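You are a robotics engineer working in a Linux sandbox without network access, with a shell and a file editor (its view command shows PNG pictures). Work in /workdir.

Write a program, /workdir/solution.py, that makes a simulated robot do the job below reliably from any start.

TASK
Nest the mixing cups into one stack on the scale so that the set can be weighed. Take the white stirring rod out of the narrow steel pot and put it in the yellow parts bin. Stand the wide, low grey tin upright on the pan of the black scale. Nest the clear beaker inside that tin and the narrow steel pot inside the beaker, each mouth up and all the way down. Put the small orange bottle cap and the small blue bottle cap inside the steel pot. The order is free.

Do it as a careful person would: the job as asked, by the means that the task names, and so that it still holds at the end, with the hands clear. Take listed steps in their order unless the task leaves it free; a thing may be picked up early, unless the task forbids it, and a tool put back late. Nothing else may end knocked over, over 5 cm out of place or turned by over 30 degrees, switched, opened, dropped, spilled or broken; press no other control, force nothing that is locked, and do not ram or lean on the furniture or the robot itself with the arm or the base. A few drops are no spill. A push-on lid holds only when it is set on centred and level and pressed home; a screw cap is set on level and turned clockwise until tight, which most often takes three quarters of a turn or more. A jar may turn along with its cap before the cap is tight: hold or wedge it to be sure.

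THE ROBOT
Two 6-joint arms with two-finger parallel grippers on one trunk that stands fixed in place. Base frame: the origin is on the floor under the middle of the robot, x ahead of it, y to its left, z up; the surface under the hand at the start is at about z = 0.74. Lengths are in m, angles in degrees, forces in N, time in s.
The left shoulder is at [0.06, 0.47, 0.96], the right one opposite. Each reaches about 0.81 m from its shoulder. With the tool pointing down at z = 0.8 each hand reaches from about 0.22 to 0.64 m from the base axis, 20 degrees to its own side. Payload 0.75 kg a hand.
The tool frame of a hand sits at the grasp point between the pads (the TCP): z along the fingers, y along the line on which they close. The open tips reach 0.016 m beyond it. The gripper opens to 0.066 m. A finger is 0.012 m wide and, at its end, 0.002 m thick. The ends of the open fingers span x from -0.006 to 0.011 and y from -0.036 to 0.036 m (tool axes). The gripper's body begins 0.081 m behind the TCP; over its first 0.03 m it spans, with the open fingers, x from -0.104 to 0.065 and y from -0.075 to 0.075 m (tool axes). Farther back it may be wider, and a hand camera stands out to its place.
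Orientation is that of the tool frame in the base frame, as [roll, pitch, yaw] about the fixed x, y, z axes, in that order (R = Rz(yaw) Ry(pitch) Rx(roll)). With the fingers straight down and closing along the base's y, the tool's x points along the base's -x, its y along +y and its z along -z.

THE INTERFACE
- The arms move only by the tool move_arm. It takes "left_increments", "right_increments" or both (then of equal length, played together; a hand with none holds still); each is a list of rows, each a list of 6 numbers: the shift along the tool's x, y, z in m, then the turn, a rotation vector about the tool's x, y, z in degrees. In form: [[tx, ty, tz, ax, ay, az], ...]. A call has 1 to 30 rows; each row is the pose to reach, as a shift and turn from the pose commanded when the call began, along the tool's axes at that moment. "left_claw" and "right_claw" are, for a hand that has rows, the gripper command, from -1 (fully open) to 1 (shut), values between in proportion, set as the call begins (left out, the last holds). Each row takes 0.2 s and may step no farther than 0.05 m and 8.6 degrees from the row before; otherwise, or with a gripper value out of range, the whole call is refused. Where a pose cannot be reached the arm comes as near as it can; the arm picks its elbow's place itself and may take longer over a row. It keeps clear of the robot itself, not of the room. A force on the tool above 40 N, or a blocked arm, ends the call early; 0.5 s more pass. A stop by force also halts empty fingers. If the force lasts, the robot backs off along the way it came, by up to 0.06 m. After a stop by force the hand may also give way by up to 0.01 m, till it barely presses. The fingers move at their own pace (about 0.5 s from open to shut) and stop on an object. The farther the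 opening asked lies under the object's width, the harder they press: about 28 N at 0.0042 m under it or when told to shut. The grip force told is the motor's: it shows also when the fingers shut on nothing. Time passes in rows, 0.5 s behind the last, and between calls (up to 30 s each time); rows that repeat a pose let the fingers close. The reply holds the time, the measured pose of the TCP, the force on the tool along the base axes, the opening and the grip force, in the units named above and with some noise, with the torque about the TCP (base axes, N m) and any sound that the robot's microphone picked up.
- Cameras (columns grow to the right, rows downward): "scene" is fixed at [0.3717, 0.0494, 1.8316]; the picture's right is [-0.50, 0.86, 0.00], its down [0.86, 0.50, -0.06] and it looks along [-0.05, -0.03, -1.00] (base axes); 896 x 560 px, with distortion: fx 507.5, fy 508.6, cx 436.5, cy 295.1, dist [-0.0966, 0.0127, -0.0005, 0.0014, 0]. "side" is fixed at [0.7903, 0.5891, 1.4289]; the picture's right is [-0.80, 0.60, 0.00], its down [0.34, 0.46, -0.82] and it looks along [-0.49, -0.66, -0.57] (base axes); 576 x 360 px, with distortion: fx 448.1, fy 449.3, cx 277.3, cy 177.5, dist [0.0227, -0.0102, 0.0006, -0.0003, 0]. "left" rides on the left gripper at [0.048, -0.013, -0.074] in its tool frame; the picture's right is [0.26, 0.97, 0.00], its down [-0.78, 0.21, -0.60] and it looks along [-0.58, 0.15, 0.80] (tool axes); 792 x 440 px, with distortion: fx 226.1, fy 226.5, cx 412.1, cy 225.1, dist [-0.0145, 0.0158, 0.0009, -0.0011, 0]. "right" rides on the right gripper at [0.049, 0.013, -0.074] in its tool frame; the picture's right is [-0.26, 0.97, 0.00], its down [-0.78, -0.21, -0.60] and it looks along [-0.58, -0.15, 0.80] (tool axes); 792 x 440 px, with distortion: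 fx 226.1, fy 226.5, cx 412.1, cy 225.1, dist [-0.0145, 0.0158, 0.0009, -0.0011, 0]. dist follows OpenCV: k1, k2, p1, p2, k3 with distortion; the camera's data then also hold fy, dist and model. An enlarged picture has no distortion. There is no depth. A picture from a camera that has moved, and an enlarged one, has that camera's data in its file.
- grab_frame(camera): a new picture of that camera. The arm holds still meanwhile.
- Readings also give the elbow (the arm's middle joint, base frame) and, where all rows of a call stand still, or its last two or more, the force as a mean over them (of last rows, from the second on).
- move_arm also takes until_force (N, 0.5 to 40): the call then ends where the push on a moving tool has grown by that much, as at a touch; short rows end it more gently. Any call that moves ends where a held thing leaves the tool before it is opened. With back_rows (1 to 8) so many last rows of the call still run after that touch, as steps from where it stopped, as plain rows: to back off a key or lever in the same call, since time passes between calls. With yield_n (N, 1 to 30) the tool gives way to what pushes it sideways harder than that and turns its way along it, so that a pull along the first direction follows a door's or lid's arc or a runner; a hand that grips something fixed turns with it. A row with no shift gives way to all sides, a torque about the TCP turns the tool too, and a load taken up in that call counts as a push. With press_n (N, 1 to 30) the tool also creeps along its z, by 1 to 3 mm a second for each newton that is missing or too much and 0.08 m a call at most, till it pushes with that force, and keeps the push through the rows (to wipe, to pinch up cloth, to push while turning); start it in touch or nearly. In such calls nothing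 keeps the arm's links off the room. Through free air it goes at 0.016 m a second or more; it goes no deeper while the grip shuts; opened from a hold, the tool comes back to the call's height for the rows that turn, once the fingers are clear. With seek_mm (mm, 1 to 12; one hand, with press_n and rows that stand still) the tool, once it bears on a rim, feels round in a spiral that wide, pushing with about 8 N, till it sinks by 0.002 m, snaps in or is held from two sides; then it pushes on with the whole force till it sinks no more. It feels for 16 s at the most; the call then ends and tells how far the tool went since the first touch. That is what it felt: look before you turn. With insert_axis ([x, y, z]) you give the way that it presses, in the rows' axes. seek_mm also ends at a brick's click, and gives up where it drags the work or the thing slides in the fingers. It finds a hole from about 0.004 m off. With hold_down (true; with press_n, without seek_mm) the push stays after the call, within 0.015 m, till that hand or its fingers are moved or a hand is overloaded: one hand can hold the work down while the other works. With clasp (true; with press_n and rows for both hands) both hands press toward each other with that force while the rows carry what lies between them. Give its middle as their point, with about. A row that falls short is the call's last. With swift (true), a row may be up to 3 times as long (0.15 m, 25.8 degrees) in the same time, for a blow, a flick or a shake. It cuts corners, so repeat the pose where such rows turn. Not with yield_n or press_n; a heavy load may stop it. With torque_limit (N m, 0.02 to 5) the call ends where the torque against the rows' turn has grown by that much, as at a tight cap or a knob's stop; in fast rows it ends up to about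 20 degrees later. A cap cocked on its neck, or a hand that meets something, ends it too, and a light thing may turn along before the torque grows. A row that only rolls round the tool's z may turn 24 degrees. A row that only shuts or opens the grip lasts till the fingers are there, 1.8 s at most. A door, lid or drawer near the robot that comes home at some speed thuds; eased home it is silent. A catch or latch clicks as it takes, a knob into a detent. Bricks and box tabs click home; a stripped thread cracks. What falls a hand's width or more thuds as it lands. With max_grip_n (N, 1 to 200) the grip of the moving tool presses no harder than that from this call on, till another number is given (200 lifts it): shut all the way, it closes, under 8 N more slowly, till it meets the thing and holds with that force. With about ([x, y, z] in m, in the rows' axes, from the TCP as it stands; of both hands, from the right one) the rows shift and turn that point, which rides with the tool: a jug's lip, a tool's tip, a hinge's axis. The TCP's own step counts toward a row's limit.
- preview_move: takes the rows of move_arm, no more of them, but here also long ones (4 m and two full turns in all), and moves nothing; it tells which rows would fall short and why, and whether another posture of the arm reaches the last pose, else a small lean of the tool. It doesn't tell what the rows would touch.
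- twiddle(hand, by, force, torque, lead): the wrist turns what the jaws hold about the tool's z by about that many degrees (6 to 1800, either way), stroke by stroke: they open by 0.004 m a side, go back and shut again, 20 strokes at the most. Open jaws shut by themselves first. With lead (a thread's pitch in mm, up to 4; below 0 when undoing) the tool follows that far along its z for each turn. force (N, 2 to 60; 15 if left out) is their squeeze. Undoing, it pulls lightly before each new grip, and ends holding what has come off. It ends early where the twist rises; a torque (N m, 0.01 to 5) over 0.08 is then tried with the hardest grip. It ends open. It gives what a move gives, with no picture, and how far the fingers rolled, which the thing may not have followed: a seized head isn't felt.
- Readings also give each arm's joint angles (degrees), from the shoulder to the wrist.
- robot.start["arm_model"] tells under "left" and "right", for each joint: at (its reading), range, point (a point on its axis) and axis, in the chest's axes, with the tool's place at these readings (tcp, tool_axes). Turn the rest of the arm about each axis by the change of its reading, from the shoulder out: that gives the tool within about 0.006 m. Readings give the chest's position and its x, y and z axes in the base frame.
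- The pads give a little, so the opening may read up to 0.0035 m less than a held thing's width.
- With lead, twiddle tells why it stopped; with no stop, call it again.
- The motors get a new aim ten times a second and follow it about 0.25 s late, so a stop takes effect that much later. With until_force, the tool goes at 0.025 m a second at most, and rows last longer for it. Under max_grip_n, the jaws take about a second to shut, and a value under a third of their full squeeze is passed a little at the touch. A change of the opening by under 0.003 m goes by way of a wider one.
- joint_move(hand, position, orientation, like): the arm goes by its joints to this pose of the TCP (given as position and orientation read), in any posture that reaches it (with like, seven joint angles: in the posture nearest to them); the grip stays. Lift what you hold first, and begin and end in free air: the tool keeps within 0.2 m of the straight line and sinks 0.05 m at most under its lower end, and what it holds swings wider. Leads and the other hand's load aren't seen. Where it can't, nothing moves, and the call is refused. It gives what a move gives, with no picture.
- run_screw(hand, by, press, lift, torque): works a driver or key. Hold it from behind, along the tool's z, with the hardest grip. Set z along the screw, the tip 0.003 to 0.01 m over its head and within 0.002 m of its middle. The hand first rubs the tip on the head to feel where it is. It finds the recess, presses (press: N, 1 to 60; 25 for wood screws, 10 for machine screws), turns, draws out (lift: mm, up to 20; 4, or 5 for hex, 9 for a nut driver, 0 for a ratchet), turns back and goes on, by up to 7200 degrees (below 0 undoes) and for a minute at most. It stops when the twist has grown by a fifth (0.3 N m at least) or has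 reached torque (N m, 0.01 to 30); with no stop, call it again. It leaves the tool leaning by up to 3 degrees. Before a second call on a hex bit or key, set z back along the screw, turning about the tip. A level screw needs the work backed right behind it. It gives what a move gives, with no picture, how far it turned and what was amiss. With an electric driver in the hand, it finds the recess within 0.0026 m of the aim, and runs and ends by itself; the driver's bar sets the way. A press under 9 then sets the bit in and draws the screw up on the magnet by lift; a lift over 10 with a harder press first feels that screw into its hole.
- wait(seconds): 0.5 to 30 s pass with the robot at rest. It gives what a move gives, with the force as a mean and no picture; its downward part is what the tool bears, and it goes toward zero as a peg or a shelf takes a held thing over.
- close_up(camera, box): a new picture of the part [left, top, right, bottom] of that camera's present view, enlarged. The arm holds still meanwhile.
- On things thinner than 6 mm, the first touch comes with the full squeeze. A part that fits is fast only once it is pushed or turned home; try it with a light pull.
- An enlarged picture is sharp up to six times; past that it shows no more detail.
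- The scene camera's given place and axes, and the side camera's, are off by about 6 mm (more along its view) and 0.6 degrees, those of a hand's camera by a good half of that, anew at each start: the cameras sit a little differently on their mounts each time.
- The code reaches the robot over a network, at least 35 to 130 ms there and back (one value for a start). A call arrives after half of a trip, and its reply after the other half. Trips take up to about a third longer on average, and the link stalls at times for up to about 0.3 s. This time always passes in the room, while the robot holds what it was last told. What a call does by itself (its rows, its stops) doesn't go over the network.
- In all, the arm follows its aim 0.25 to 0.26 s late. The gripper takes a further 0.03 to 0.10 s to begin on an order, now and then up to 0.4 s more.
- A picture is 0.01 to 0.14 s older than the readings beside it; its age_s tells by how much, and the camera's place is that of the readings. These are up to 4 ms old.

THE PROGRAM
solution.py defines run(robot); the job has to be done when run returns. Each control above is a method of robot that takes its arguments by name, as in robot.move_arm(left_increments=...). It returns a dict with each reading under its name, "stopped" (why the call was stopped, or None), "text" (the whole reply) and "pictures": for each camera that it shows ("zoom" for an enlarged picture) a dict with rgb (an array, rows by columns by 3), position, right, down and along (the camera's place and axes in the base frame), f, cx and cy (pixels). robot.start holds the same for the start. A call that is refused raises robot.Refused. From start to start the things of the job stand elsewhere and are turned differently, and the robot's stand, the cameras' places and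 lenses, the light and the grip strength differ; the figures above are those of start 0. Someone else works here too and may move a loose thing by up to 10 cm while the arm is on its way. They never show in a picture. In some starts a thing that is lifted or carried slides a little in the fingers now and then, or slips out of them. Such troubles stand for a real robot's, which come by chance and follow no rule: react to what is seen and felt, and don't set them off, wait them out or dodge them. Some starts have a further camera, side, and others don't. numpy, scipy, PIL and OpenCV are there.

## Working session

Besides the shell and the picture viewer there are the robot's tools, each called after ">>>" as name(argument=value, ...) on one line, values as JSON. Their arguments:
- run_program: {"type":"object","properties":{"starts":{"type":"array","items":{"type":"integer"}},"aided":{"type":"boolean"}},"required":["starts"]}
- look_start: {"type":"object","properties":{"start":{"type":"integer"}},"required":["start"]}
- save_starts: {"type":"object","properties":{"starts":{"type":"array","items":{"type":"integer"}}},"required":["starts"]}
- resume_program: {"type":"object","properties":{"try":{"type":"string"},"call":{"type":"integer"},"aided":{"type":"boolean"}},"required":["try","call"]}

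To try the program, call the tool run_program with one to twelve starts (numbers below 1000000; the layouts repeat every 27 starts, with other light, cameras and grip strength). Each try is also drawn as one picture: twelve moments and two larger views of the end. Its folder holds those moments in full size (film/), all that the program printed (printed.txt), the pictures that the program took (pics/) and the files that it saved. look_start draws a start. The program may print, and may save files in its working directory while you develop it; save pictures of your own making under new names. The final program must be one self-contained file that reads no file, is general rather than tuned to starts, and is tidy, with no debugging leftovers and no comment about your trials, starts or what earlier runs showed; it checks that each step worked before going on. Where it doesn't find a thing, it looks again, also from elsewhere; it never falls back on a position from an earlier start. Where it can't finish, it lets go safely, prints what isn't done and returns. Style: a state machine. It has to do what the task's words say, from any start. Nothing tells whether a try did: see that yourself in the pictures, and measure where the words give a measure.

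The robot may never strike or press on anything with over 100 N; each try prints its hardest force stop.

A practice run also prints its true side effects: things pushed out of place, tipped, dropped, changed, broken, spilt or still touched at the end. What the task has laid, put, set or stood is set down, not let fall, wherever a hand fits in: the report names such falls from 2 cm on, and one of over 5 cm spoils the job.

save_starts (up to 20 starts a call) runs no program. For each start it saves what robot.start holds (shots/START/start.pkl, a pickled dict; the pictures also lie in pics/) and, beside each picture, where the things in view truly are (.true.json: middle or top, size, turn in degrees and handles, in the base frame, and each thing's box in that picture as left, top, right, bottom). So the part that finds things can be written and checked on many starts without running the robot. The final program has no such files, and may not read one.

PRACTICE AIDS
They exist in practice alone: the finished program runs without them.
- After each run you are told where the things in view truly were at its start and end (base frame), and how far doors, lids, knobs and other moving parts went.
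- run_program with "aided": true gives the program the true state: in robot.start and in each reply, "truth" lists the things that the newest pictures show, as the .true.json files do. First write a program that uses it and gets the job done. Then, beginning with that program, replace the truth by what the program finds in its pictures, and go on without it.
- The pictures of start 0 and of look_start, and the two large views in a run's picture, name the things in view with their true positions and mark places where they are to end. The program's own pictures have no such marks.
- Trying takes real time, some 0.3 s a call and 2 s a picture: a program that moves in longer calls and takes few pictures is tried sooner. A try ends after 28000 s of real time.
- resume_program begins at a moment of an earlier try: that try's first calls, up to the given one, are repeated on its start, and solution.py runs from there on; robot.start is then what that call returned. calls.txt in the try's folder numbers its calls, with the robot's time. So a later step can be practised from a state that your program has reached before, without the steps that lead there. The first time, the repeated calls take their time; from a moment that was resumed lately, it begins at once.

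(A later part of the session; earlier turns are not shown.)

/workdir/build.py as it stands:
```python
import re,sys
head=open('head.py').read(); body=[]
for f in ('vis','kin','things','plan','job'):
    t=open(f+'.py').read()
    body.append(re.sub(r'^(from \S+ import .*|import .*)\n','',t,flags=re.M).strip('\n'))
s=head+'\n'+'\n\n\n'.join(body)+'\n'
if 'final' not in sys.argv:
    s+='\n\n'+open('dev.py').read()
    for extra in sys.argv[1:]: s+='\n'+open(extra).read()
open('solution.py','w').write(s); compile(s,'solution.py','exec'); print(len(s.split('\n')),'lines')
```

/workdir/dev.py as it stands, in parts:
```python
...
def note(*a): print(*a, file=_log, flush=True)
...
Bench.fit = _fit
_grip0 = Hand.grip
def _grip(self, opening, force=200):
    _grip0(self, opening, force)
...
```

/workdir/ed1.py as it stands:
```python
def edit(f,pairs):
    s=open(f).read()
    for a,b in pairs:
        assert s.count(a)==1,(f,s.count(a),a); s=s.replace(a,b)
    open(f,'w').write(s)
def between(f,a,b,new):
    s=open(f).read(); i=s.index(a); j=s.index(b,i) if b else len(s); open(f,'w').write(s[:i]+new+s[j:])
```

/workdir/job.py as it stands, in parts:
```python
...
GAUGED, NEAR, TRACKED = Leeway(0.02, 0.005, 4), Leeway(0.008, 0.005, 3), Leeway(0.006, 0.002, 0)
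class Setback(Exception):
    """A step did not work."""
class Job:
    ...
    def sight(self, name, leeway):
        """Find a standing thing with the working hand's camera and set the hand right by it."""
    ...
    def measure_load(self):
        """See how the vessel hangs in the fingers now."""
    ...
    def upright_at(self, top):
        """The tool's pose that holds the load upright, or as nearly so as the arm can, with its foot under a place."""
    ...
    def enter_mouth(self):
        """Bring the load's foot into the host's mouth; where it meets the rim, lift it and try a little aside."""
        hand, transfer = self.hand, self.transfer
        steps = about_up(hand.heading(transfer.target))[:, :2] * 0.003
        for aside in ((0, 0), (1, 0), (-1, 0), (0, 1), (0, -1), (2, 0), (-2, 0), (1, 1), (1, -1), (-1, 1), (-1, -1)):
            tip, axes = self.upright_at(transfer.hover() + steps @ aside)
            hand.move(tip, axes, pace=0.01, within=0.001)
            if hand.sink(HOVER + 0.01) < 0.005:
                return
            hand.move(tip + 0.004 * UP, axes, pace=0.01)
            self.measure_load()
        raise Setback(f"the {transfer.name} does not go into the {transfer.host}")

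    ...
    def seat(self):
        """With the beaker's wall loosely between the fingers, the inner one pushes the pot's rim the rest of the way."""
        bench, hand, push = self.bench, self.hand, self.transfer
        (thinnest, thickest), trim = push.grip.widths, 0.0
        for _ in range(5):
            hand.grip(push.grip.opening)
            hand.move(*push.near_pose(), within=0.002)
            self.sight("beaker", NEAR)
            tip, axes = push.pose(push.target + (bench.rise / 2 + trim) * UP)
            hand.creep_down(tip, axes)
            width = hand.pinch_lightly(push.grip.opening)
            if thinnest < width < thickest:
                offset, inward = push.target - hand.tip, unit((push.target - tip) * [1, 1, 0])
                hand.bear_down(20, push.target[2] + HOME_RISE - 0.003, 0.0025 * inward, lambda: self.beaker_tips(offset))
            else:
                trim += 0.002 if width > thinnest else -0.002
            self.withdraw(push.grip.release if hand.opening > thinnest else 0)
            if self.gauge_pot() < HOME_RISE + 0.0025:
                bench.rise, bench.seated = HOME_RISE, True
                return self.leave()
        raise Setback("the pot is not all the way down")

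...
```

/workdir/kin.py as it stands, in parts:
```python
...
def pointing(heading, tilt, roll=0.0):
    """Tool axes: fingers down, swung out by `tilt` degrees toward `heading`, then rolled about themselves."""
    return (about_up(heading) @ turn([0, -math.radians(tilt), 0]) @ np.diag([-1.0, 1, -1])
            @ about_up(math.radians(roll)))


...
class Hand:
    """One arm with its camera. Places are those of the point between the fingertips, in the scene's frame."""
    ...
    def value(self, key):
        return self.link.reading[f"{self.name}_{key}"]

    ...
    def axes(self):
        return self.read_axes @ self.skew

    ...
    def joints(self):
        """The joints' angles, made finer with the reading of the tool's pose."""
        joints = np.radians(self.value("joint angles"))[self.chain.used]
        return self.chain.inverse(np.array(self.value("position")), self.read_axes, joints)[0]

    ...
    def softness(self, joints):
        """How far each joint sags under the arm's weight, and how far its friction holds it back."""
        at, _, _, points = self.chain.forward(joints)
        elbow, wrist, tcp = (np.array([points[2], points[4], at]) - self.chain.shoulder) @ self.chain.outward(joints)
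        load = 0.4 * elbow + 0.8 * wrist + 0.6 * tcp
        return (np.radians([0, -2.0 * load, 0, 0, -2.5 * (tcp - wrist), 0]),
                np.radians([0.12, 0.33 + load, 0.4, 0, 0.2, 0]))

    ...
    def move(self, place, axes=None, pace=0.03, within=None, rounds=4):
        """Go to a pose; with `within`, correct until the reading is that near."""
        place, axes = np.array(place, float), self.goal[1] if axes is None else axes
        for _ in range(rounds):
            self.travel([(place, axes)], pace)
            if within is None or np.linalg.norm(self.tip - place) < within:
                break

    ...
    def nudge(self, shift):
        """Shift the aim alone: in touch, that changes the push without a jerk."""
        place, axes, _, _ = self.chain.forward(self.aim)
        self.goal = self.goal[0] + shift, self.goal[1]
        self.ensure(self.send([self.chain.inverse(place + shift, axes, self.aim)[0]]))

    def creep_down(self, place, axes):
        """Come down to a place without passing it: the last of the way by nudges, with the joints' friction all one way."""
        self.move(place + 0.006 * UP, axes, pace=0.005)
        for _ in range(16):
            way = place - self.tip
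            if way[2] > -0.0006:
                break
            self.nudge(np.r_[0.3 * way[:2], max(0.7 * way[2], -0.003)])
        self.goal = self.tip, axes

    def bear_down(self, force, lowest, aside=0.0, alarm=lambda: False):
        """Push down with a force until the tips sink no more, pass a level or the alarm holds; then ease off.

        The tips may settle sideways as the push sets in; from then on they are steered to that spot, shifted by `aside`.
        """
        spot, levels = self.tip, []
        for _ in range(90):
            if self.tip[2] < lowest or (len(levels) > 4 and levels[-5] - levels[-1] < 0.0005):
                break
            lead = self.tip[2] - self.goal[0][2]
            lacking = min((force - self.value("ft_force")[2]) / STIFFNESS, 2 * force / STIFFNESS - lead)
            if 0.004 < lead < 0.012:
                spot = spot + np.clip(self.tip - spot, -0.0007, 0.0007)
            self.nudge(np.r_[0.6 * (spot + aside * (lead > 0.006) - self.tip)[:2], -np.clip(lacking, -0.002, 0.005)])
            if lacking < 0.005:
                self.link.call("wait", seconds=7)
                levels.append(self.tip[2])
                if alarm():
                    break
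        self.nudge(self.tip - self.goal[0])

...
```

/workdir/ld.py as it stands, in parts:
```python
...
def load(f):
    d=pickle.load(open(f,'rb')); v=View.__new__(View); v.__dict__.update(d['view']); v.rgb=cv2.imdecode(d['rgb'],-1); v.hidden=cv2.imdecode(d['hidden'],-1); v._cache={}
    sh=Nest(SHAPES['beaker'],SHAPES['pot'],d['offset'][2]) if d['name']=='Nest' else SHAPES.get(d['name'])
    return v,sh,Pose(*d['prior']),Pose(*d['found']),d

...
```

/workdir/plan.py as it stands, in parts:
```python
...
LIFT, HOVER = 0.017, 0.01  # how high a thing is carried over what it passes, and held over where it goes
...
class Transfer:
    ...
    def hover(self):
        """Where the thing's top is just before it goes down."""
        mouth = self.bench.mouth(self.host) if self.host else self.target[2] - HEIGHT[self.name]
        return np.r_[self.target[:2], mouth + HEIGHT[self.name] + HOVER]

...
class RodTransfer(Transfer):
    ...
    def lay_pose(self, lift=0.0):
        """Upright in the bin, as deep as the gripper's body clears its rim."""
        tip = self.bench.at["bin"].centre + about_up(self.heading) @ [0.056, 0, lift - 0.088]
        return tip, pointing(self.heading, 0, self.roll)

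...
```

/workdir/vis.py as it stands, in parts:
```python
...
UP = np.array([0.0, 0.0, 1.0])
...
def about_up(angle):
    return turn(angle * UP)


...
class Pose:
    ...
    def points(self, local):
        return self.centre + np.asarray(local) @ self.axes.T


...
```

View /workdir/runs/035_start169/film.png

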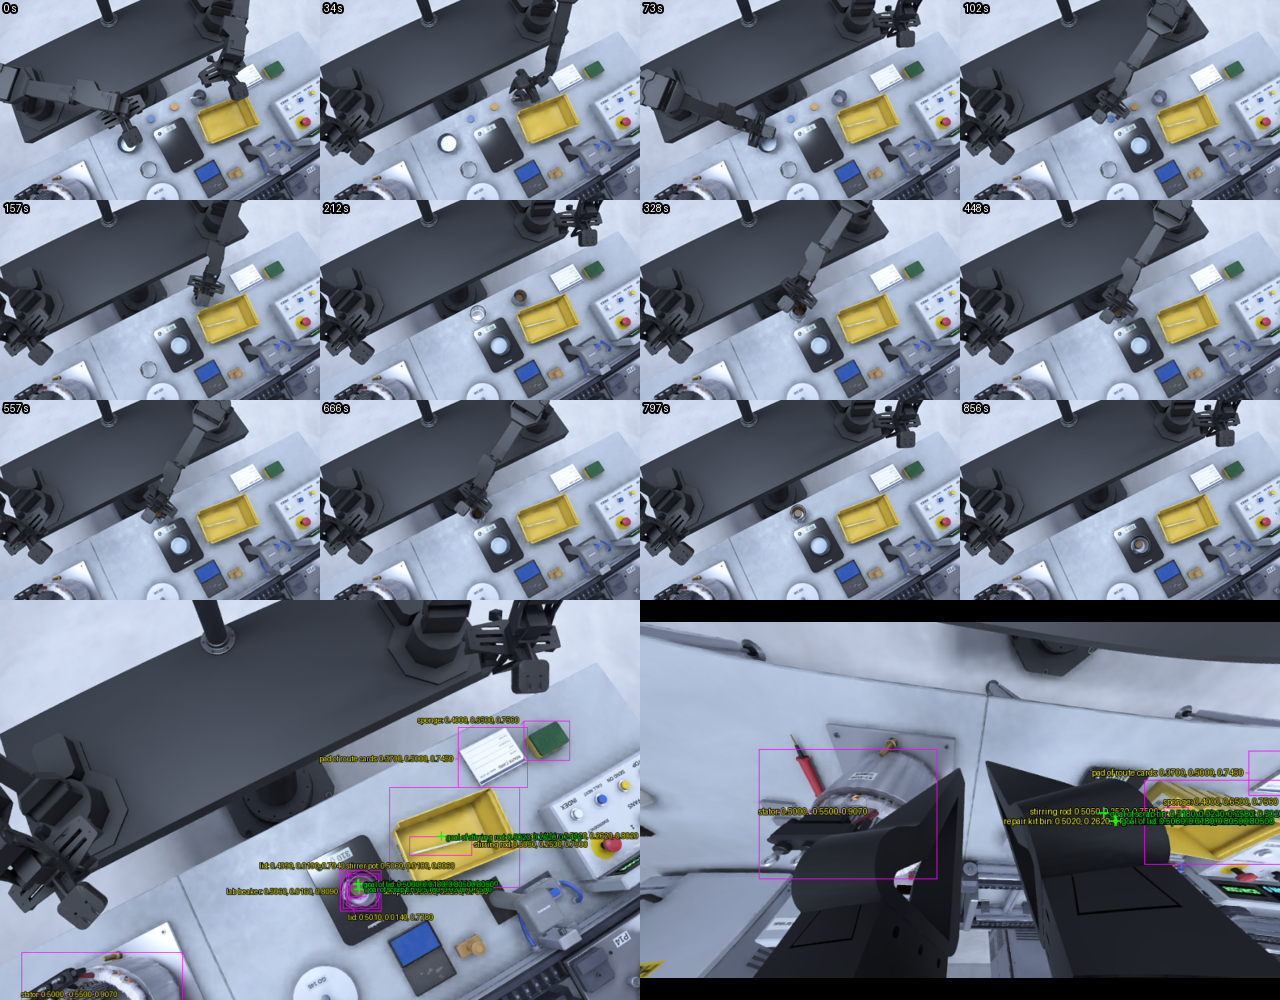

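```bash
cd /workdir && grep -n "XX" runs/035_start169/log.txt && awk '/==> \(.pot/{c++} c>=1' runs/035_start169/log.txt | head -130 | cut -c1-220
```

```text
203:  XX Setback the pot does not go into the beaker
  ==> ('pot', 'left', 0, -1) host beaker tilt 12 cost 0.0 [349.1  -6.  855. ]
APPROACH #163 t=212 real 584 w 0.0405 tip [ 281.8  378.9 1085.2] bias [ 11.4 -13.2   4.5] skew [-3.4  0.8  1.4]
   L067 #166 fit pot off [-4.   0.2  3.2] lean [ 0.6 -2.7] sup 0.92 seen 0.95
   L068 #168 fit pot off [-0.8 -0.   0.2] lean [ 0.  -0.1] sup 0.96 seen 0.87
GRASP #168 t=222 real 595 w 0.0305 tip [349.5 185.3 834.9] bias [ 15.6 -10.7   1.2] skew [-1.9 -1.6  1. ]
   mv [-0.3  0.9  1.6] [-1.3  0.9  0.6] [ 0.1 -1.5 -0.2] [ 1.3 -0.5 -0.5] q [ 0.3 31.6 -0.4]
   shut #173 w 0.0030 Fg 33.0 tip [-19.3 -21.8 -15. ]
   L069 #175 measure_load pot off [ 1.7 -2.   1. ] lean [-1.1 -0.6] sup 0.90 seen 0.50
  load [ -2.6  29.8 -14.3] lean [-0.9 -0.6] w 0.003
CARRY #175 t=230 real 611 w 0.0030 tip [345.  186.9 820. ] bias [ 15.6 -10.7   1.2] skew [-1.9 -1.6  1. ]
ALIGN #176 t=236 real 622 w 0.0030 tip [387.5  26.1 912.8] bias [ 15.6 -10.7   1.2] skew [-1.9 -1.6  1. ]
   L070 #177 measure_load pot off [-0.2 -0.   0.3] lean [-0.2 -0.1] sup 0.96 seen 0.50
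   L071 #178 fit beaker off [ 4.2 -3.5 -0.5] lean [0.1 0.6] sup 0.91 seen 1.00
   L072 #180 measure_load pot off [-0.  -0.   0.1] lean [-0.1 -0. ] sup 0.96 seen 0.47
   L073 #181 fit beaker off [-0.9  2.8  0. ] lean [-0. -0.] sup 0.90 seen 0.62
   L074 #183 measure_load pot off [-0. -0.  0.] lean [-0.1  0. ] sup 0.97 seen 0.44
   L075 #184 fit beaker off [-0.7  1.1 -0.3] lean [-0. -0.] sup 0.97 seen 0.55
  load [ -2.7  29.8 -14.5] lean [-0.1 -0. ] w 0.003
LOWER #184 t=241 real 649 w 0.0030 tip [326.2 -19.5 910.2] bias [ 12.9 -12.1   2.5] skew [-2.3 -1.2  1.1]
   mv [-0.7 -0.8  0.3] [-0.3  0.  -1.3] [ 1.1  0.6 -1. ] [-1.3  0.2  1.5] q [ 2.4 65.4 -1.4]
   sink #189 20.0 lag 11.1 side [ 0.2 -6.3] F [6.0, -12.6, 14.5] w 0.0030 
   L076 #191 measure_load pot off [-0.1 -0.   0.1] lean [ 0.  -0.2] sup 0.96 seen 0.40
   mv [0.  0.5 1.5] [-0.8 -1.4  0.5] [1.6 1.1 0.1] [-0.8 -0.3  0.1] q [ 2.4 65.4 -1.7]
   sink #196 20.0 lag 7.5 side [-0.6 -4.9] F [2.1, -4.7, 9.6] w 0.0030 
   L077 #198 measure_load pot off [-0.   0.1  0.3] lean [-1.6  2.4] sup 0.94 seen 0.44
   mv [ 0.8  0.6 -0.2] [0.9 0.5 0.1] [1.1 0.4 0.2] [0.8 1.  0.2] q [ 2.6 69.  -1.5]
   sink #203 20.0 lag 11.0 side [ 1.  -2.7] F [3.9, -10.1, 11.8] w 0.0030 
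   L078 #205 measure_load pot off [-0.1 -0.3  0.2] lean [ 0.6 -2.6] sup 0.99 seen 0.39
   mv [ 0.6 -0.5 -0.7] [ 1.3  0.7 -1.7] [-0.6  1.8  0.6] [ 1.4 -2.3  1.5] q [ 3.2 64.4 -2. ]
   sink #210 20.0 lag 9.7 side [-2.1 -0.4] F [0.5, -3.3, 12.4] w 0.0030 
   L079 #212 measure_load pot off [ 0.2 -0.2 -0.1] lean [ 1. -2.] sup 0.97 seen 0.42
   mv [ 1.1  0.3 -0.9] [-0.5 -0.3  1.1] [1.9 0.4 1.4] [-2.9  0.9 -2.5] q [ 3.6 61.4 -2.5]
   sink #217 20.0 lag 10.7 side [ 2.4 -5.5] F [1.6, -4.5, 13.0] w 0.0030 
   L080 #219 measure_load pot off [-0.  -0.  -0.3] lean [ 0.9 -1.5] sup 0.95 seen 0.46
   mv [ 0.8 -0.9  1.4] [ 0.1  1.  -1.1] [-1.7 -1.8  2.1] [ 0.2 -0.2 -1.5] q [ 3.7 59.  -2.6]
   sink #224 20.0 lag 8.7 side [ 0.9 -2.1] F [2.0, -5.4, 10.9] w 0.0030 
   L081 #226 measure_load pot off [-0.1  0.1  0.3] lean [-0.8  1.1] sup 0.94 seen 0.47
   mv [ 0.3  1.6 -1.5] [ 0.4 -0.5  1.4] [ 0.4 -0.6  1.4] [-0.3  1.7 -0.6] q [ 3.9 60.3 -2.6]
   sink #231 20.0 lag 10.2 side [ 2.5 -7.2] F [7.0, -15.3, 15.1] w 0.0030 
   L082 #233 measure_load pot off [ 0.1 -0.5 -0.2] lean [ 1.6 -3.7] sup 0.98 seen 0.37
   mv [ 0.4 -0.3  3.8] [ 0.5 -0.3  3.6] [ 0.9 -0.2 -0.5] [-0.2 -0.9  2.4] q [ 4.6 55.4 -3.1]
   sink #238 20.0 lag 7.4 side [ 1.1 -3.3] F [1.9, -5.8, 11.7] w 0.0032 
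   L083 #240 measure_load pot off [ 0.1  0.1 -0.1] lean [-0.1  0.4] sup 0.93 seen 0.46
   mv [ 1.7 -0.3  3.8] [-1.5  0.9 -3.6] [-0.5 -0.9  2.6] [ 0.  -1.3 -1.2] q [ 4.6 54.9 -3.3]
   sink #245 20.0 lag 10.3 side [-0.2 -3.7] F [3.3, -9.5, 14.6] w 0.0030 
   L084 #247 measure_load pot off [ 0.   0.  -0.1] lean [0.1 0.1] sup 0.94 seen 0.44
   mv [ 0.8 -0.   1.1] [0.7 0.2 1.2] [-0.8  1.2 -1.6] [-1.6 -0.8  2.2] q [ 4.2 54.8 -3. ]
   sink #252 20.0 lag 7.9 side [ 0.9 -1.9] F [0.6, -1.3, 9.1] w 0.0030 
   L085 #254 measure_load pot off [ 0.  -0.1  0.2] lean [ 0.  -0.5] sup 0.95 seen 0.44
   mv [ 0.3 -1.2  2.7] [ 0.   0.4 -1.8] [-1.  -0.1 -0.3] [-0.9 -0.4  0.1] q [ 4.9 54.  -3.5]
   sink #259 20.0 lag 10.5 side [ 1.4 -3.2] F [3.6, -6.7, 12.2] w 0.0030 
   L086 #261 measure_load pot off [ 0.1 -0.  -0.1] lean [ 0.7 -1.3] sup 0.97 seen 0.42
  XX Setback the pot does not go into the beaker
RECOVER #261 t=341 real 899 w 0.0030 tip [318.1 -19.3 914.3] bias [ 12.9 -12.1   2.5] skew [-2.3 -1.2  1.1]
   L087 #264 measure_load pot off [ 0.   0.1 -0.1] lean [0.1 0.2] sup 0.94 seen 0.48
   sink #266 6.0 lag 2.3 side [0.4 1.6] F [-0.1, 0.3, 5.2] w 0.0030 
   sink #267 6.0 lag 3.3 side [ 1.1 -1.3] F [0.0, 0.0, 11.1] w 0.0030 
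SURVEY #271 t=363 real 950
   L088 #272 confirm scale off [ 0.1  0.2 -1.4] lean [ 0. -0.] sup 0.92 seen 1.00
   L089 #272 confirm bin off [-0.  -0.  -0.1] lean [-0.  0.] sup 0.92 seen 1.00
   L090 #273 fit_upright tin off [-0.3 -0.9  8. ] lean [-0.  0.] sup 0.90 seen 1.00
   L091 #274 fit_upright beaker off [-1.5  1.6 -8.8] lean [-0. -0.] sup 0.94 seen 1.00
   L092 #275 fit_upright pot off [3.8 0.2 0.9] lean [-0.  0.] sup 0.91 seen 1.00
   L093 #276 fit_upright orange cap off [  9.5 -13.4 -19.8] lean [0. 0.] sup 0.14 seen 1.00
  AT scale [534.  16. 758.] bin [518. 259. 865.] tin [520.  16. 818.] beaker [349.  -5. 835.] pot [371. 209. 820.] blue cap [371. 209. 760.] orange cap [371. 209. 760.] rod [518. 259. 746.] missing []
PLAN #277 t=363 real 969
  ==> ('pot', 'left', -15, -1) host beaker tilt 12 cost 1.0 [348.9  -5.3 855. ]
APPROACH #278 t=363 real 970 w 0.0111 tip [ 285.4  378.5 1083. ] bias [ 13.1 -12.    3. ] skew [-3.4  0.8  1.4]
   L094 #281 fit pot off [-2.3  0.1  1.7] lean [ 0.2 -2.1] sup 0.93 seen 0.95
   L095 #283 fit pot off [-0.5  0.3  0.2] lean [ 0.  -0.1] sup 0.96 seen 0.87
GRASP #283 t=372 real 985 w 0.0300 tip [346.2 191.4 834.7] bias [ 15.7 -10.2   1. ] skew [-2.5 -1.2  1.1]
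   shut #285 w 0.0035 Fg 33.0 tip [-26.2 -16.9 -14.2]
   L096 #287 measure_load pot off [-1.  -1.9  0.8] lean [-0.7 -0.2] sup 0.91 seen 0.51
  load [ -2.1  30.  -13.2] lean [-0.2 -0.4] w 0.0035
CARRY #287 t=377 real 997 w 0.0035 tip [343.8 192.  820. ] bias [ 15.7 -10.2   1. ] skew [-2.5 -1.2  1.1]
ALIGN #288 t=383 real 1012 w 0.0035 tip [395.   18.1 913.9] bias [ 15.7 -10.2   1. ] skew [-2.5 -1.2  1.1]
   L097 #289 measure_load pot off [-0.1  0.1 -0.1] lean [0.3 0.1] sup 0.98 seen 0.51
   L098 #290 fit beaker off [ 3.6 -3.7 -0.9] lean [-0.1  0.6] sup 0.90 seen 1.00
   L099 #292 measure_load pot off [ 0.1 -0.  -0.1] lean [0. 0.] sup 0.97 seen 0.49
   L100 #293 fit beaker off [-0.4  2.8 -0. ] lean [-0. -0.] sup 0.90 seen 0.63
   L101 #295 measure_load pot off [ 0.1 -0.  -0.1] lean [0.  0.1] sup 0.98 seen 0.45
   L102 #296 fit beaker off [-0.   1.9 -0.4] lean [-0. -0.] sup 0.96 seen 0.53
  load [ -2.  30. -13.] lean [ 0.  -0.1] w 0.0035
LOWER #296 t=388 real 1046 w 0.0035 tip [322.8 -11.3 911.7] bias [ 12.6 -12.1   2.5] skew [-2.6 -0.7  1.2]
   sink #298 20.0 lag 9.1 side [ 1.5 -3.6] F [2.1, -3.0, 8.5] w 0.0035 
   L103 #300 measure_load pot off [-0.4  0.1  0.4] lean [-0.8  0.4] sup 0.96 seen 0.46
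   sink #303 20.0 lag 9.4 side [ 4.2 -4. ] F [2.5, -5.4, 12.1] w 0.0038 
   L104 #305 measure_load pot off [ 0.3 -0.  -0.1] lean [0.2 0.5] sup 0.96 seen 0.42
   mv [ 0.9 -1.8  2.9] [-1.4  1.8 -1.4] [ 2.6 -2.4  3.6] [-1.1  1.6 -1.2] q [  4.3  66.2 -18.2]
   sink #310 20.0 lag 3.7 side [ 0.4 -3. ] F [1.9, -2.8, 5.6] w 0.0035 
   sink #311 11.4 lag 3.0 side [ 0.3 -0.5] F [2.0, -2.1, 4.4] w 0.0035 
   sink #312 11.4 lag 3.9 side [ 0.3 -0.2] F [1.4, -2.8, 5.0] w 0.0035 
   sink #313 11.4 lag 3.4 side [0.1 0. ] F [2.4, -3.1, 4.9] w 0.0035 
   sink #314 11.4 lag 4.0 side [-0.6  0.9] F [1.2, -1.8, 4.6] w 0.0035 
   sink #315 13.0 lag 8.8 side [ 0.4 -1.2] F [2.0, -1.6, 8.6] w 0.0035 
RELEASE #315 t=416 real 1128 w 0.0035 tip [318.7 -12.1 840.5] bias [ 12.6 -12.1   2.5] skew [-2.6 -0.7  1.2]
SURVEY #319 t=424 real 1140
   L105 #320 confirm scale off [ 0.1  0.1 -1.3] lean [ 0. -0.] sup 0.92 seen 1.00
   L106 #320 confirm bin off [ 0.1  0.1 -0.3] lean [-0.  0.] sup 0.92 seen 1.00
   L107 #321 fit_upright tin off [-0.2 -0.9  7.9] lean [-0.  0.] sup 0.90 seen 1.00
   L108 #322 fit_upright beaker off [-2.1  0.4  1.9] lean [-0.  0.] sup 0.89 seen 1.00
   L109 #323 fit_upright pot off [-2.3  0.3 -1.8] lean [ 0. -0.] sup 0.91 seen 1.00
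  AT scale [534.  16. 758.] bin [518. 259. 865.] tin [520.  16. 818.] beaker [346.  -5. 835.] pot [347.  -5. 855.] blue cap [347.  -5. 795.] orange cap [347.  -5. 795.] rod [518. 259. 746.] missing []
PLAN #324 t=424 real 1158
  ==> ('push', 'left', -1) host None tilt 12 cost 0.1 [346.5  -4.7 835. ]
PRESS #325 t=424 real 1159 w 0.0105 tip [ 282.3  378.2 1080.1] bias [ 14.8 -10.8   1.4] skew [-3.4  0.8  1.4]
   L110 #328 fit Nest off [14.2 -6.9  0.6] lean [ 0.3 -1.6] sup 0.58 seen 0.95
   L111 #328 fit Nest off [12.2 -5.8  2.4] lean [-1.  -1.3] sup 0.58 seen 0.94
   L112 #328 fit Nest off [12.2 -5.8  2.4] lean [-0.9 -1.3] sup 0.59 seen 0.93
   L113 #328 fit Nest off [10.6 -3.   6.4] lean [-1.7 -0.2] sup 0.61 seen 0.93
   L114 #328 fit Nest off [16.1 -6.1 -2.9] lean [ 1.2 -0.4] sup 0.57 seen 0.95
   L115 #328 fit Nest off [4.7 2.5 8. ] lean [-0.3 -2. ] sup 0.73 seen 0.93
   L116 #328 fit Nest off [4.4 3.  4.6] lean [-0.1 -2.5] sup 0.78 seen 0.95
   L117 #328 fit Nest off [4.8 2.8 0. ] lean [-0.3 -2. ] sup 0.86 seen 0.95
   L118 #328 fit Nest off [ 5.1  2.8 -4.2] lean [-0.8 -2.1] sup 0.89 seen 0.95
   L119 #328 fit Nest off [ 5.3  2.6 -8.5] lean [-0.9 -1.7] sup 0.83 seen 0.95
   gauge 18.5 off [ 4.8  2.9 -1.5] sup 0.93 
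   L120 #331 fit Nest off [ 5.1 -7.6  4.5] lean [0.3 0.5] sup 0.65 seen 0.95
   L121 #331 fit Nest off [ 5.3 -5.7  5.5] lean [0.4 1.7] sup 0.64 seen 0.94
   L122 #331 fit Nest off [ 5.8 -7.   4.6] lean [0.2 0.2] sup 0.62 seen 0.93
   L123 #331 fit Nest off [ 4.4 -6.9  6.6] lean [-0.1  0.7] sup 0.71 seen 0.91
   L124 #331 fit Nest off [-1.  -0.6  2.6] lean [0.5 0.1] sup 0.64 seen 0.96
   L125 #331 fit Nest off [-0.5 -1.5  6.4] lean [ 1.  -0.8] sup 0.73 seen 0.95
   L126 #331 fit Nest off [-1.  -0.9  6.2] lean [ 0.3 -0.1] sup 0.90 seen 0.93
   L127 #331 fit Nest off [-1.  -1.   2.1] lean [ 0.1 -0. ] sup 0.96 seen 0.94
   L128 #331 fit Nest off [-1.  -1.1 -1.9] lean [0.2 0.1] sup 0.96 seen 0.93
   L129 #331 fit Nest off [-0.6 -1.2 -6.1] lean [-0.4  0.1] sup 0.92 seen 0.94
   gauge 18.5 off [-1.  -1.   0.6] sup 0.98 
   bear #365 118 s from [ 1.5 -2.  17.8] z/lead/F 17.8/1/7 12.6/1/6 10.3/4/6 6.5/5/8 4.9/8/11 3.1/12/14 1.0/15/17 -0.9/18/20 -4.2/17/16 -4.5/22/19 -7.0/24/19 -9.1/26/21 -10.6/25/21 -12.0/25/20 -13.6/27/20 -15.2/29/23 -15
   L130 #369 fit Nest off [-1.4  2.8 -1.2] lean [-0.3  0.3] sup 0.67 seen 0.95
```

```bash
cd /workdir && for s in 172 183 168; do echo == $s; awk '/==> \(.rod/{c++} /==> \(.tin/{exit} c>=1' runs/035_start$s/log.txt | grep -v "^   L" | cut -c1-220; done
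```

```text
== 172
  ==> ('rod', 'left', 1, 0) host bin tilt 42 cost 1.0 0
APPROACH #14 t=8 real 75 w 0.0659 tip [ 270.1  388.7 1077.3] bias [0. 0. 0.] skew [0. 0. 0.]
GRASP #19 t=26 real 93 w 0.0399 tip [331.2 134.8 885.6] bias [-4.  -1.6  1. ] skew [ 1.4 -0.5 -0.6]
   mv [-1.8  2.  -2.8] [-1.6  0.3 -1.2] [ 0.1  0.9 -0.1] q [  65.1   35.3 -103.8]
   shut #23 w 0.0040 Fg 26.4 tip [  0.9 -34.5  49.5]
  load [58.2  0.7 12.6] lean [-57.2   1.9] w 0.004
CARRY #24 t=34 real 106 w 0.0040 tip [331.   96.5 958.3] bias [-4.  -1.6  1. ] skew [ 1.4 -0.5 -0.6]
ALIGN #25 t=38 real 117 w 0.0040 tip [485.1 174.8 930.9] bias [-4.  -1.6  1. ] skew [ 1.4 -0.5 -0.6]
  load [58.2  0.7 12.6] lean [-46.8  32.9] w 0.004
LOWER #26 t=38 real 121 w 0.0040 tip [485.1 174.8 930.9] bias [-4.  -1.6  1. ] skew [ 1.4 -0.5 -0.6]
   sink #28 8.0 lag -1.4 side [-3.   1.4] F [-9.5, 5.4, 5.9] w 0.0040 
RELEASE #28 t=43 real 129 w 0.0040 tip [480.7 173.5 775.6] bias [-4.  -1.6  1. ] skew [ 1.4 -0.5 -0.6]
SURVEY #32 t=54 real 148
  AT scale [498. -22. 758.] bin [512. 220. 865.] tin [ 405. -297.  800.] beaker [ 503. -169.  835.] pot [331. 168. 820.] blue cap [312. -81. 756.] orange cap [311.  48. 756.] rod [512. 220. 746.] missing []
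PLAN #39 t=54 real 172
== 183
  ==> ('rod', 'left', 1, 0) host bin tilt 41 cost 1.5 0
APPROACH #13 t=8 real 66 w 0.0660 tip [ 270.   389.2 1077.6] bias [0. 0. 0.] skew [0. 0. 0.]
GRASP #18 t=25 real 85 w 0.0400 tip [354.9 162.  886. ] bias [ 3.  -0.3 -1. ] skew [-1.6 -0.1  0.7]
   shut #20 w 0.0039 Fg 32.7 tip [ -0.3 -36.8  47.3]
  load [57.7 -0.2 12.4] lean [-57.2   3.1] w 0.0039
CARRY #21 t=30 real 95 w 0.0039 tip [352.8 121.  956.9] bias [ 3.  -0.3 -1. ] skew [-1.6 -0.1  0.7]
ALIGN #22 t=34 real 104 w 0.0039 tip [520.  209.4 932.7] bias [ 3.  -0.3 -1. ] skew [-1.6 -0.1  0.7]
  load [57.7 -0.2 12.4] lean [-49.2  29.2] w 0.0039
LOWER #23 t=34 real 110 w 0.0039 tip [520.  209.4 932.7] bias [ 3.  -0.3 -1. ] skew [-1.6 -0.1  0.7]
   sink #25 8.0 lag 1.4 side [-1. -1.] F [-1.1, 0.1, 5.2] w 0.0039 
RELEASE #25 t=39 real 118 w 0.0039 tip [517.8 206.1 778.4] bias [ 3.  -0.3 -1. ] skew [-1.6 -0.1  0.7]
SURVEY #29 t=49 real 133
  AT scale [524.   3. 758.] bin [544. 257. 865.] tin [ 354. -159.  800.] beaker [ 530. -166.  835.] pot [354. 196. 820.] blue cap [334. -57. 756.] orange cap [334.  75. 756.] rod [544. 257. 746.] missing []
PLAN #36 t=49 real 160
== 168
  ==> ('rod', 'left', 1, 0) host bin tilt 42 cost 2.3 0
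APPROACH #13 t=9 real 63 w 0.0660 tip [ 269.1  388.7 1076.7] bias [0. 0. 0.] skew [0. 0. 0.]
GRASP #17 t=24 real 76 w 0.0400 tip [352.5 116.1 886.9] bias [ 1.6  3.  -3.9] skew [-2.4  2.   1. ]
   mv [ 0.7  1.8 -1.7] [-0.4  1.2 -2.6] [-0.5  0.4 -0.5] q [ 59.8  36.9 -97.7]
   shut #21 w 0.0040 Fg 24.9 tip [ -0.5 -35.5  48.9]
  load [57.8 -1.1 14.4] lean [-57.    4.8] w 0.004
CARRY #22 t=32 real 90 w 0.0040 tip [352.6  78.1 957.7] bias [ 1.6  3.  -3.9] skew [-2.4  2.   1. ]
ALIGN #24 t=40 real 118 w 0.0040 tip [544.  265.9 934.5] bias [ 1.6  3.  -3.9] skew [-2.4  2.   1. ]
  load [57.8 -1.1 14.4] lean [57.1 -2.4] w 0.004
LOWER #25 t=40 real 124 w 0.0040 tip [544.  265.9 934.5] bias [ 1.6  3.  -3.9] skew [-2.4  2.   1. ]
   sink #27 8.0 lag -0.9 side [0.  1.1] F [1.2, -1.0, 6.5] w 0.0040 
RELEASE #27 t=45 real 133 w 0.0040 tip [543.9 268.1 776.1] bias [ 1.6  3.  -3.9] skew [-2.4  2.   1. ]
SURVEY #31 t=55 real 151
  AT scale [519. -42. 758.] bin [543. 210. 865.] tin [ 326. -202.  800.] beaker [ 491. -350.  835.] pot [353. 151. 820.] blue cap [ 330. -100.  756.] orange cap [332.  30. 756.] rod [543. 210. 746.] missing []
PLAN #38 t=55 real 181
```

```bash
cd /workdir && cat > t38.py <<'E'
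import sys,re,glob
for d in sorted(sum([glob.glob('runs/%s_*'%a) for a in sys.argv[1:]],[])):
    o=d[-8:]; cur=None
    for l in open(d+'/log.txt'):
        m=re.match(r"  ==> \('(.*?)', '(.).*host (\S+)",l)
        if m and m[3] in('beaker','tin','pot'): o+=' | %s %s'%(m[1][:3],m[2]); cur=1
        elif m: cur=None
        m=re.match(r"   sink #\d+ 20.0 lag (\S+) side (\[.*?\])",l)
        if m and cur: o+=' %s%s'%(m[1],re.sub(r'\s+',' ',m[2]).replace('[ ','['))
    print(o[:330])
E
python t38.py 034 035
```

```text
start135 | blu l 0.8[0.1 0.4] | ora l -0.6[0.1 -1. ] | pot r 1.3[-0.8 -0.2] | bea r 2.7[1.2 -0.3]
start137 | blu l 0.6[-0.1 -0.3] | ora l 0.8[1.2 -0.3] | pot l 2.5[-1.5 -1.9] | bea r 0.6[-0.3 -0.7]
start141 | blu l 0.5[1.7 -0.1] | ora l -0.0[0.1 0.3] | pot l 3.1[-0.3 0.5] | bea r -3.6[-0.6 -0.5]
start142 | blu l -3.4[-3.8 1.3] | ora l -0.2[0. -0.3] | pot l 1.3[0.2 -2.2] | bea l 0.8[-1. 0.4]
start145 | blu l 1.3[1.4 -2.3] | ora l -0.6[0.4 1. ] | pot l 1.3[-0.6 -0.5] | bea r 4.2[-0.7 0.4]
start149 | blu l 0.9[0.2 1. ] | ora l 0.2[-0.4 -0.2] | pot l 3.9[2.7 0.3] | bea l -0.1[0.7 -1. ]
start150 | blu r -1.5[-0. -1.] | ora l 0.9[0.3 -0.4] | pot r 0.7[0.7 1.3] | pot r 0.6[0.4 0.3] | bea r 2.7[0.8 0.5]
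start152 | blu l 0.1[1.1 0.8] | ora l -1.3[-0.4 0.6] | pot l -0.2[-1.1 1.6] | bea r 2.0[-0.2 -0.3]
start153 | blu r 0.9[0.4 -0.7] | ora l 1.8[0.6 -1.5] | pot r 9.7[4.3 -1.6] -0.2[1. -1.]
start156 | blu l -0.2[-1.5 1.7] | ora l 0.9[-0.7 0.5] | pot l -1.5[-0.4 0.2] | bea l 2.5[0.7 0.5]
start157 | blu l 0.1[-0.2 0.2] | ora l 0.9[1.1 -1.8] | pot l 7.9[0.7 -3.5] 0.4[0. -0.8] | bea r 2.4[-0. 1.1]
start160 | blu l -1.6[-0.5 1.1] | ora l 1.4[0.8 -2.1] | pot r 2.4[-0.6 0.6] | bea r 4.8[2.3 2. ]
start166 | blu l -1.0[0.2 0.7] | ora l -0.1[-0.5 -0.8] | pot l 0.5[-0.8 -0.5] | bea l -0.2[-0.5 0.3]
start168 | blu l 1.2[0.5 -0.8] | ora l -0.1[0.7 -1. ] | pot l 1.9[-0.3 0.4] | bea r 3.6[0.5 0.5]
start169 | blu l 0.7[0.3 0.1] | ora l 3.4[2. 0.8] | pot l 11.1[0.2 -6.3] 7.5[-0.6 -4.9] 11.0[1. -2.7] 9.7[-2.1 -0.4] 10.7[2.4 -5.5] 8.7[0.9 -2.1] 10.2[2.5 -7.2] 7.4[1.1 -3.3] 10.3[-0.2 -3.7] 7.9[0.9 -1.9] 10.5[1.4 -3.2] | pot l 9.1[1.5 -3.6] 9.4[4.2 -4. ] 3.7[0.4 -3. ] | bea l 5.0[2.8 -1.7]
start172 | blu l 0.1[1.9 -1.7] | ora l 0.8[2.4 -0.2] | pot l 1.4[0.1 0.4] | bea r 5.2[0.3 0.2] 2.9[0.1 0.6]
start173 | blu r 2.5[-0.4 -0.7] | ora r 0.3[-1.3 -0.6] | pot l -1.7[-0.7 1.3] | bea r -1.2[-0.9 -0.4]
start176 | blu l -0.6[1. -1.] | ora l 0.3[1.5 -0.3] | pot l 0.2[-0.2 0.5] | bea l 5.7[3.5 -2.4] 1.1[0.7 -0.9]
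start177 | blu r 2.2[-0.6 -2.1] | ora l -0.4[-0.1 -1. ] | pot l 0.5[0.4 0.3] | bea r 0.6[2.1 2.8]
start180 | blu r 0.4[0.4 1.7] | ora l 1.2[1.2 -0.7] | pot l 0.2[0.2 0.4] | bea r 5.0[1.3 0.8] 1.3[-0.5 -0.1]
start181 | blu l 0.2[1.2 -0.8] | ora l 1.0[-0.3 0.3] | pot l 0.3[-0.1 0.6] | bea l 2.9[1.5 -1.2]
start183 | blu l 1.1[-0.1 -1.3] | ora l -0.3[0.6 -1.3] | pot l -1.4[0.3 0.6] | bea l 1.0[1. -0.6]
start185 | blu l -0.3[-1.5 1.6] | ora l -0.1[0.6 -0.6] | pot l -0.9[-0.5 -0.3] | bea r 3.1[1.3 0.3]
start186 | blu l 0.1[-0.1 0.7] | ora l 0.5[0.3 0.2] | pot l -1.8[-0.7 2.2] | bea r 2.7[1. 0.7]
```

```bash
cd /workdir && ls runs | tr '\n' ' ' && echo && grep -H -E "not held|slid in|made out|left the|leaves|thud" runs/*/printed.txt runs/*/log.txt 2>/dev/null | cut -c1-260 | head -40
```

```text
003_start0 004_start0 005_start1 006_start2 007_start1 008_start1 009_start1 009_start2 009_start3 010_start1 010_start16 011_start0 011_start16 011_start5 012_start11 012_start13 012_start16 012_start20 012_start25 012_start31 012_start38 012_start9 013_start11 013_start13 013_start20 013_start25 013_start31 013_start9 014_start5 015_start5 016_start5 017_start5 018_start5 019_start5 020_start5 021_start5 022_start5 023_start5 024_start9 025_start5 026_start5 027_start5 028_start5 029_start54 029_start55 029_start57 029_start59 029_start61 029_start63 030_start81 030_start90 031_start108 031_start109 031_start111 031_start113 031_start116 031_start120 031_start123 031_start127 032_start111 033_start111 034_start135 034_start137 034_start141 034_start142 034_start145 034_start149 034_start150 034_start152 034_start153 034_start156 034_start157 034_start160 035_start166 035_start168 035_start169 035_start172 035_start173 035_start176 035_start177 035_start180 035_start181 035_start183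 035_start185 035_start186 
runs/010_start1/printed.txt:  !! stopped in row 8 (right hand): the held thing left the tool; the commanded pose is now the measured one | right joints allow a turn about the tool's z of: [170.0, -170.0] stopped in row 8 (right hand): the held thing left the t
runs/010_start1/printed.txt:carry stopped in row 8 (right hand): the held thing left the tool; the commanded pose is now the measured one
runs/011_start0/printed.txt:  !! stopped in row 10 (right hand): the held thing left the tool; the commanded pose is now the measured one | right joints allow a turn about the tool's z of: [170.0, -170.0] heard: thud stopped in row 10 (right hand): the held th
runs/029_start54/printed.txt:press: the pot is not to be made out in the beaker
runs/029_start57/printed.txt:press: the pot is not to be made out in the beaker
runs/029_start59/printed.txt:press: the pot is not to be made out in the beaker
runs/029_start59/printed.txt:press: the pot is not to be made out in the beaker
runs/030_start81/printed.txt:carry: the right arm stopped: stopped in row 12 (right hand): the held thing left the tool; the commanded pose is now the measured one
runs/033_start111/printed.txt:<run_path>.Blocked: the left arm stopped: stopped in row 2 (left hand): the held thing left the tool; the commanded pose is now the measured one
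runs/034_start153/printed.txt:seat: the right arm stopped: stopped in row 1 (right hand): the held thing left the tool; the commanded pose is now the measured one
runs/034_start156/printed.txt:seat: the left arm stopped: stopped in row 3 (left hand): the held thing left the tool; the commanded pose is now the measured one
runs/029_start54/log.txt:  XX Setback the pot is not to be made out in the beaker
runs/029_start57/log.txt:  XX Setback the pot is not to be made out in the beaker
runs/029_start59/log.txt:  XX Setback the pot is not to be made out in the beaker
runs/029_start59/log.txt:  XX Setback the pot is not to be made out in the beaker
runs/030_start81/log.txt:  !! #210 stopped in row 12 (right hand): the held thing left the tool; the commanded pose is now the measured one | right joints allow a turn about the tool's z of: [170.0, -170.0] heard: thud stopped in row 12 (right hand): the held 
runs/030_start81/log.txt:  XX Blocked the right arm stopped: stopped in row 12 (right hand): the held thing left the tool; the commanded pose is now the measured one
runs/033_start111/log.txt:  !! #30 stopped in row 2 (left hand): the held thing left the tool; the commanded pose is now the measured one | left joints allow a turn about the tool's z of: [170.0, -170.0] stopped in row 2 (left hand): the held thing left the to
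runs/033_start111/log.txt:  !! #33 stopped in row 2 (left hand): the held thing left the tool; the commanded pose is now the measured one | left joints allow a turn about the tool's z of: [170.0, -170.0] stopped in row 2 (left hand): the held thing left the to
runs/033_start111/log.txt:  !! #73 stopped in row 2 (left hand): the held thing left the tool; the commanded pose is now the measured one | left joints allow a turn about the tool's z of: [170.0, -170.0] stopped in row 2 (left hand): the held thing left the to
runs/034_start145/log.txt:  !! #335 stopped in row 2 (left hand): the held thing left the tool; the commanded pose is now the measured one | left joints allow a turn about the tool's z of: [170.0, -170.0] stopped in row 2 (left hand): the held thing left the t
runs/034_start152/log.txt:  !! #269 stopped in row 2 (left hand): the held thing left the tool; the commanded pose is now the measured one | left joints allow a turn about the tool's z of: [170.0, -170.0] stopped in row 2 (left hand): the held thing left the t
runs/034_start153/log.txt:  !! #264 stopped in row 1 (right hand): the held thing left the tool; the commanded pose is now the measured one | right joints allow a turn about the tool's z of: [170.0, -170.0] stopped in row 1 (right hand): the held thing left th
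runs/034_start153/log.txt:  XX Blocked the right arm stopped: stopped in row 1 (right hand): the held thing left the tool; the commanded pose is now the measured one
runs/034_start156/log.txt:  !! #288 stopped in row 3 (left hand): the held thing left the tool; the commanded pose is now the measured one | left joints allow a turn about the tool's z of: [170.0, -170.0] stopped in row 3 (left hand): the held thing left the t
runs/034_start156/log.txt:  XX Blocked the left arm stopped: stopped in row 3 (left hand): the held thing left the tool; the commanded pose is now the measured one
```

```bash
cd /workdir && mkdir -p old/v035 && cp vis.py kin.py things.py plan.py job.py dev.py old/v035/ && cat ed1.py && python - <<'E'
import json,glob
f=sorted(glob.glob('shots/0/pics/*scene*.true.json'))[0]
d=json.load(open(f)); d=d if isinstance(d,list) else d.get('things',d)
for t in d:
    if any(k in t['name'] for k in('scale','tin','bin')): print(t)
E
```

```text
def edit(f,pairs):
    s=open(f).read()
    for a,b in pairs:
        assert s.count(a)==1,(f,s.count(a),a); s=s.replace(a,b)
    open(f,'w').write(s)
def between(f,a,b,new):
    s=open(f).read(); i=s.index(a); j=s.index(b,i) if b else len(s); open(f,'w').write(s[:i]+new+s[j:])
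{'name': 'repair kit bin', 'centre': [0.458, 0.24, 0.802], 'size': [0.15, 0.235, 0.125], 'yaw': -1.0, 'tilt': 0, 'foot_top_z': [0.74, 0.865], 'handles': [[0.455, 0.125, 0.805]], 'box': [432, 346, 578, 479]}
{'name': 'scrap tin', 'centre': [0.326, -0.236, 0.77], 'size': [0.09, 0.088, 0.06], 'yaw': -1.0, 'tilt': 0, 'foot_top_z': [0.74, 0.8], 'box': [309, 211, 355, 256]}
{'name': 'bench scale pan', 'top': [0.487, -0.07, 0.758], 'size': [0.146, 0.14], 'yaw': -90.0}
{'name': 'bench scale tare button', 'centre': [0.383, -0.125, 0.759], 'handles': [[0.383, -0.125, 0.761]], 'moves': 'slides', 'axis': [0.0, 0.0, -1.0], 'now': -0.0, 'shut_open': [0.0, 0.002], 'box': [362, 281, 370, 289]}
{'name': 'bench scale', 'centre': [0.469, -0.07, 0.749], 'size': [0.17, 0.22, 0.018], 'yaw': -90.0, 'tilt': 0, 'foot_top_z': [0.74, 0.758], 'box': [311, 272, 425, 396]}
```

```bash
cd /workdir && python - <<'E'
from ed1 import *
between('kin.py','    def creep_down(','    def bear_down(','''    def creep_down(self, place, axes, run_up):
        """Come down to a place from a little above it, steered by nudges that keep the joints' friction all one way.

        Tells whether the hand got there; it gives up where something holds it back.
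        """
        self.move(place + run_up * UP, axes, pace=0.005)
        for _ in range(30):
            way = place - self.tip
            if way[2] > -0.0006 or self.tip[2] - self.goal[0][2] > 0.011:
                break
            self.nudge(np.r_[np.clip(0.4 * way[:2], -0.001, 0.001), max(0.7 * way[2], -0.002)])
        arrived = self.tip[2] < place[2] + 0.003
        if arrived:
            now = self.joints()
            sag, play = self.softness(now)
            self.drift, self.goal = (self.aim - now - sag - self.way * play) * (play > 0), (self.tip, axes)
        return arrived

''')
edit('job.py',[("hand.creep_down(tip, axes)\n","hand.creep_down(tip, axes, 0.006)\n")])
between('job.py',"            tip, axes = self.upright_at(transfer.hover() + steps @ aside)",'        raise Setback(f"the {transfer.name} does not go into','''            tip, axes = self.upright_at(transfer.hover() + steps @ aside)
            if hand.creep_down(tip - (HOVER + 0.009) * UP, axes, HOVER + 0.007):
                return
            hand.move(tip + 0.002 * UP, axes, pace=0.01)
            self.measure_load()
            self.sight(transfer.host, TRACKED)
''')
edit('plan.py',[('''        """Upright in the bin, as deep as the gripper's body clears its rim."""
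        tip = self.bench.at["bin"].centre + about_up(self.heading) @ [0.056, 0, lift - 0.088]
        return tip, pointing(self.heading, 0, self.roll)''','''        """Upright in the bin, clear of its long walls and as deep as the gripper's body clears its rim."""
        along, across, _ = self.bench.at["bin"].axes.T @ about_up(self.heading)[:, 0]
        return self.bench.at["bin"].points([0.056 * along, 0.03 * across, lift - 0.088]), pointing(self.heading, 0, self.roll)''')])
edit('dev.py',[("_grip0 = Hand.grip\n",'''_cd0 = Hand.creep_down
def _cd(self, place, axes, run_up):
    z = []; n0 = Hand.nudge
    def nud(s, shift):
        z.append('%.1f,%.1f,%.1f/%.0f' % (*((s.tip - place) * 1000), (s.tip[2] - s.goal[0][2]) * 1000)); return n0(s, shift)
    Hand.nudge = nud
    try: r = _cd0(self, place, axes, run_up)
    finally: Hand.nudge = n0
    note('   creep #%d %s' % (_D['calls'], r), ' '.join(z), 'end', (self.tip - place) * 1000, 'F', self.value('ft_force'))
    return r
Hand.creep_down = _cd
_grip0 = Hand.grip
''')])
E
python build.py; grep -n "PLAN\|LOWER\|==>" runs/035_start169/log.txt | head -30; sed -n 1,5p runs/035_start169/calls.txt; cat resume.txt
```

```text
1984 lines
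19:PLAN #13 t=8 real 67
20:  ==> ('rod', 'left', 1, 0) host bin tilt 42 cost 0.6 0
32:LOWER #29 t=41 real 117 w 0.0038 tip [512.3 206.9 930.4] bias [16.  -4.4 -0.6] skew [-3.4  0.8  1.4]
44:PLAN #42 t=55 real 174
45:  ==> ('tin', 'right', 0, 1) host scale tilt 30 cost 4.4 [519.6  15.  818. ]
59:LOWER #57 t=79 real 238 w 0.0024 tip [489.9  42.5 807.2] bias [14.5 -2.8  1.1] skew [-0.3 -1.9  0.1]
71:PLAN #71 t=93 real 292
72:  ==> ('blue cap', 'left', 0, 0) host pot tilt 12 cost 0.0 [368.5 208.5 822. ]
84:LOWER #84 t=117 real 339 w 0.0343 tip [373.6 210.5 835.7] bias [14.3 -8.4  0.8] skew [-1.9 -1.3  1. ]
99:PLAN #101 t=132 real 396
100:  ==> ('orange cap', 'left', 0, 0) host pot tilt 10 cost 0.1 [368.3 208.1 822. ]
112:LOWER #115 t=156 real 440 w 0.0346 tip [370.1 211.2 834.9] bias [14.3 -8.9  1. ] skew [-1.8 -1.4  1. ]
126:PLAN #132 t=172 real 497
127:  ==> ('beaker', 'right', 0, 1) host None tilt 12 cost 0.8 [350. -10. 835.]
139:LOWER #150 t=199 real 546 w 0.0032 tip [319.5   5.2 829.5] bias [13.4 -2.2  1.6] skew [-0.9 -0.9  0.3]
150:PLAN #162 t=212 real 583
151:  ==> ('pot', 'left', 0, -1) host beaker tilt 12 cost 0.0 [349.1  -6.  855. ]
169:LOWER #184 t=241 real 649 w 0.0030 tip [326.2 -19.5 910.2] bias [ 12.9 -12.1   2.5] skew [-2.3 -1.2  1.1]
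216:PLAN #277 t=363 real 969
217:  ==> ('pot', 'left', -15, -1) host beaker tilt 12 cost 1.0 [348.9  -5.3 855. ]
234:LOWER #296 t=388 real 1046 w 0.0035 tip [322.8 -11.3 911.7] bias [ 12.6 -12.1   2.5] skew [-2.6 -0.7  1.2]
254:PLAN #324 t=424 real 1158
255:  ==> ('push', 'left', -1) host None tilt 12 cost 0.1 [346.5  -4.7 835. ]
342:PLAN #450 t=797 real 2040
343:  ==> ('beaker', 'left', 0, -1) host tin tilt 26 cost 2.3 [520.1  15.8 857. ]
364:LOWER #473 t=828 real 2116 w 0.0065 tip [500.4  -9.3 897.4] bias [ 15.  -10.9   1.2] skew [-2.6 -1.6  1.1]
380:PLAN #492 t=853 real 2181
1 3.5 s move_arm
2 3.6 s close_up
3 7.9 s move_arm
4 8.1 s close_up
5 8.4 s grab_frame
031_start111
h = job.hands[0]; L = job.link
def st(tag): print(tag, 't %.1f w %.4f Fg %.1f' % (L.reading['t'], h.opening, h.value('gripper_force')), 'tip', h.tip * 1000, 'F', h.value('ft_force'))
def tr():
    r = L.call('grab_frame', camera='left'); T = {t['name']: t for t in r['truth']}
    b, p = T['lab beaker'], T['stirrer pot']; print('   truth', b['centre'], b['yaw'], b.get('tilt'), p['centre'])
Hand.grip = _grip0
st('begin'); tr()
for k in range(4):
    h.grip(0, force=3); st('shut')
    for s in (0.5, 0.5, 2):
        L.call('wait', seconds=s); st('   wait')
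    h.grip(0.02 if k < 2 else 0.008); st('open')
tr()
for o in (0.0036, 0.0032, 0.0028, 0.0024):
    h.grip(0.012); h.grip(o); st('pos %.4f' % o); L.call('wait', seconds=1); st('   wait')
h.grip(0.012); h.grip(0.003); st('pos'); tr()
for k in range(16):
    h.nudge(np.array([0, 0, -np.clip((18 - h.value('ft_force')[2]) / 700, -0.002, 0.005)])); L.call('wait', seconds=5); st('push')
    if k % 3 == 2: tr()
tr()
raise SystemExit
```

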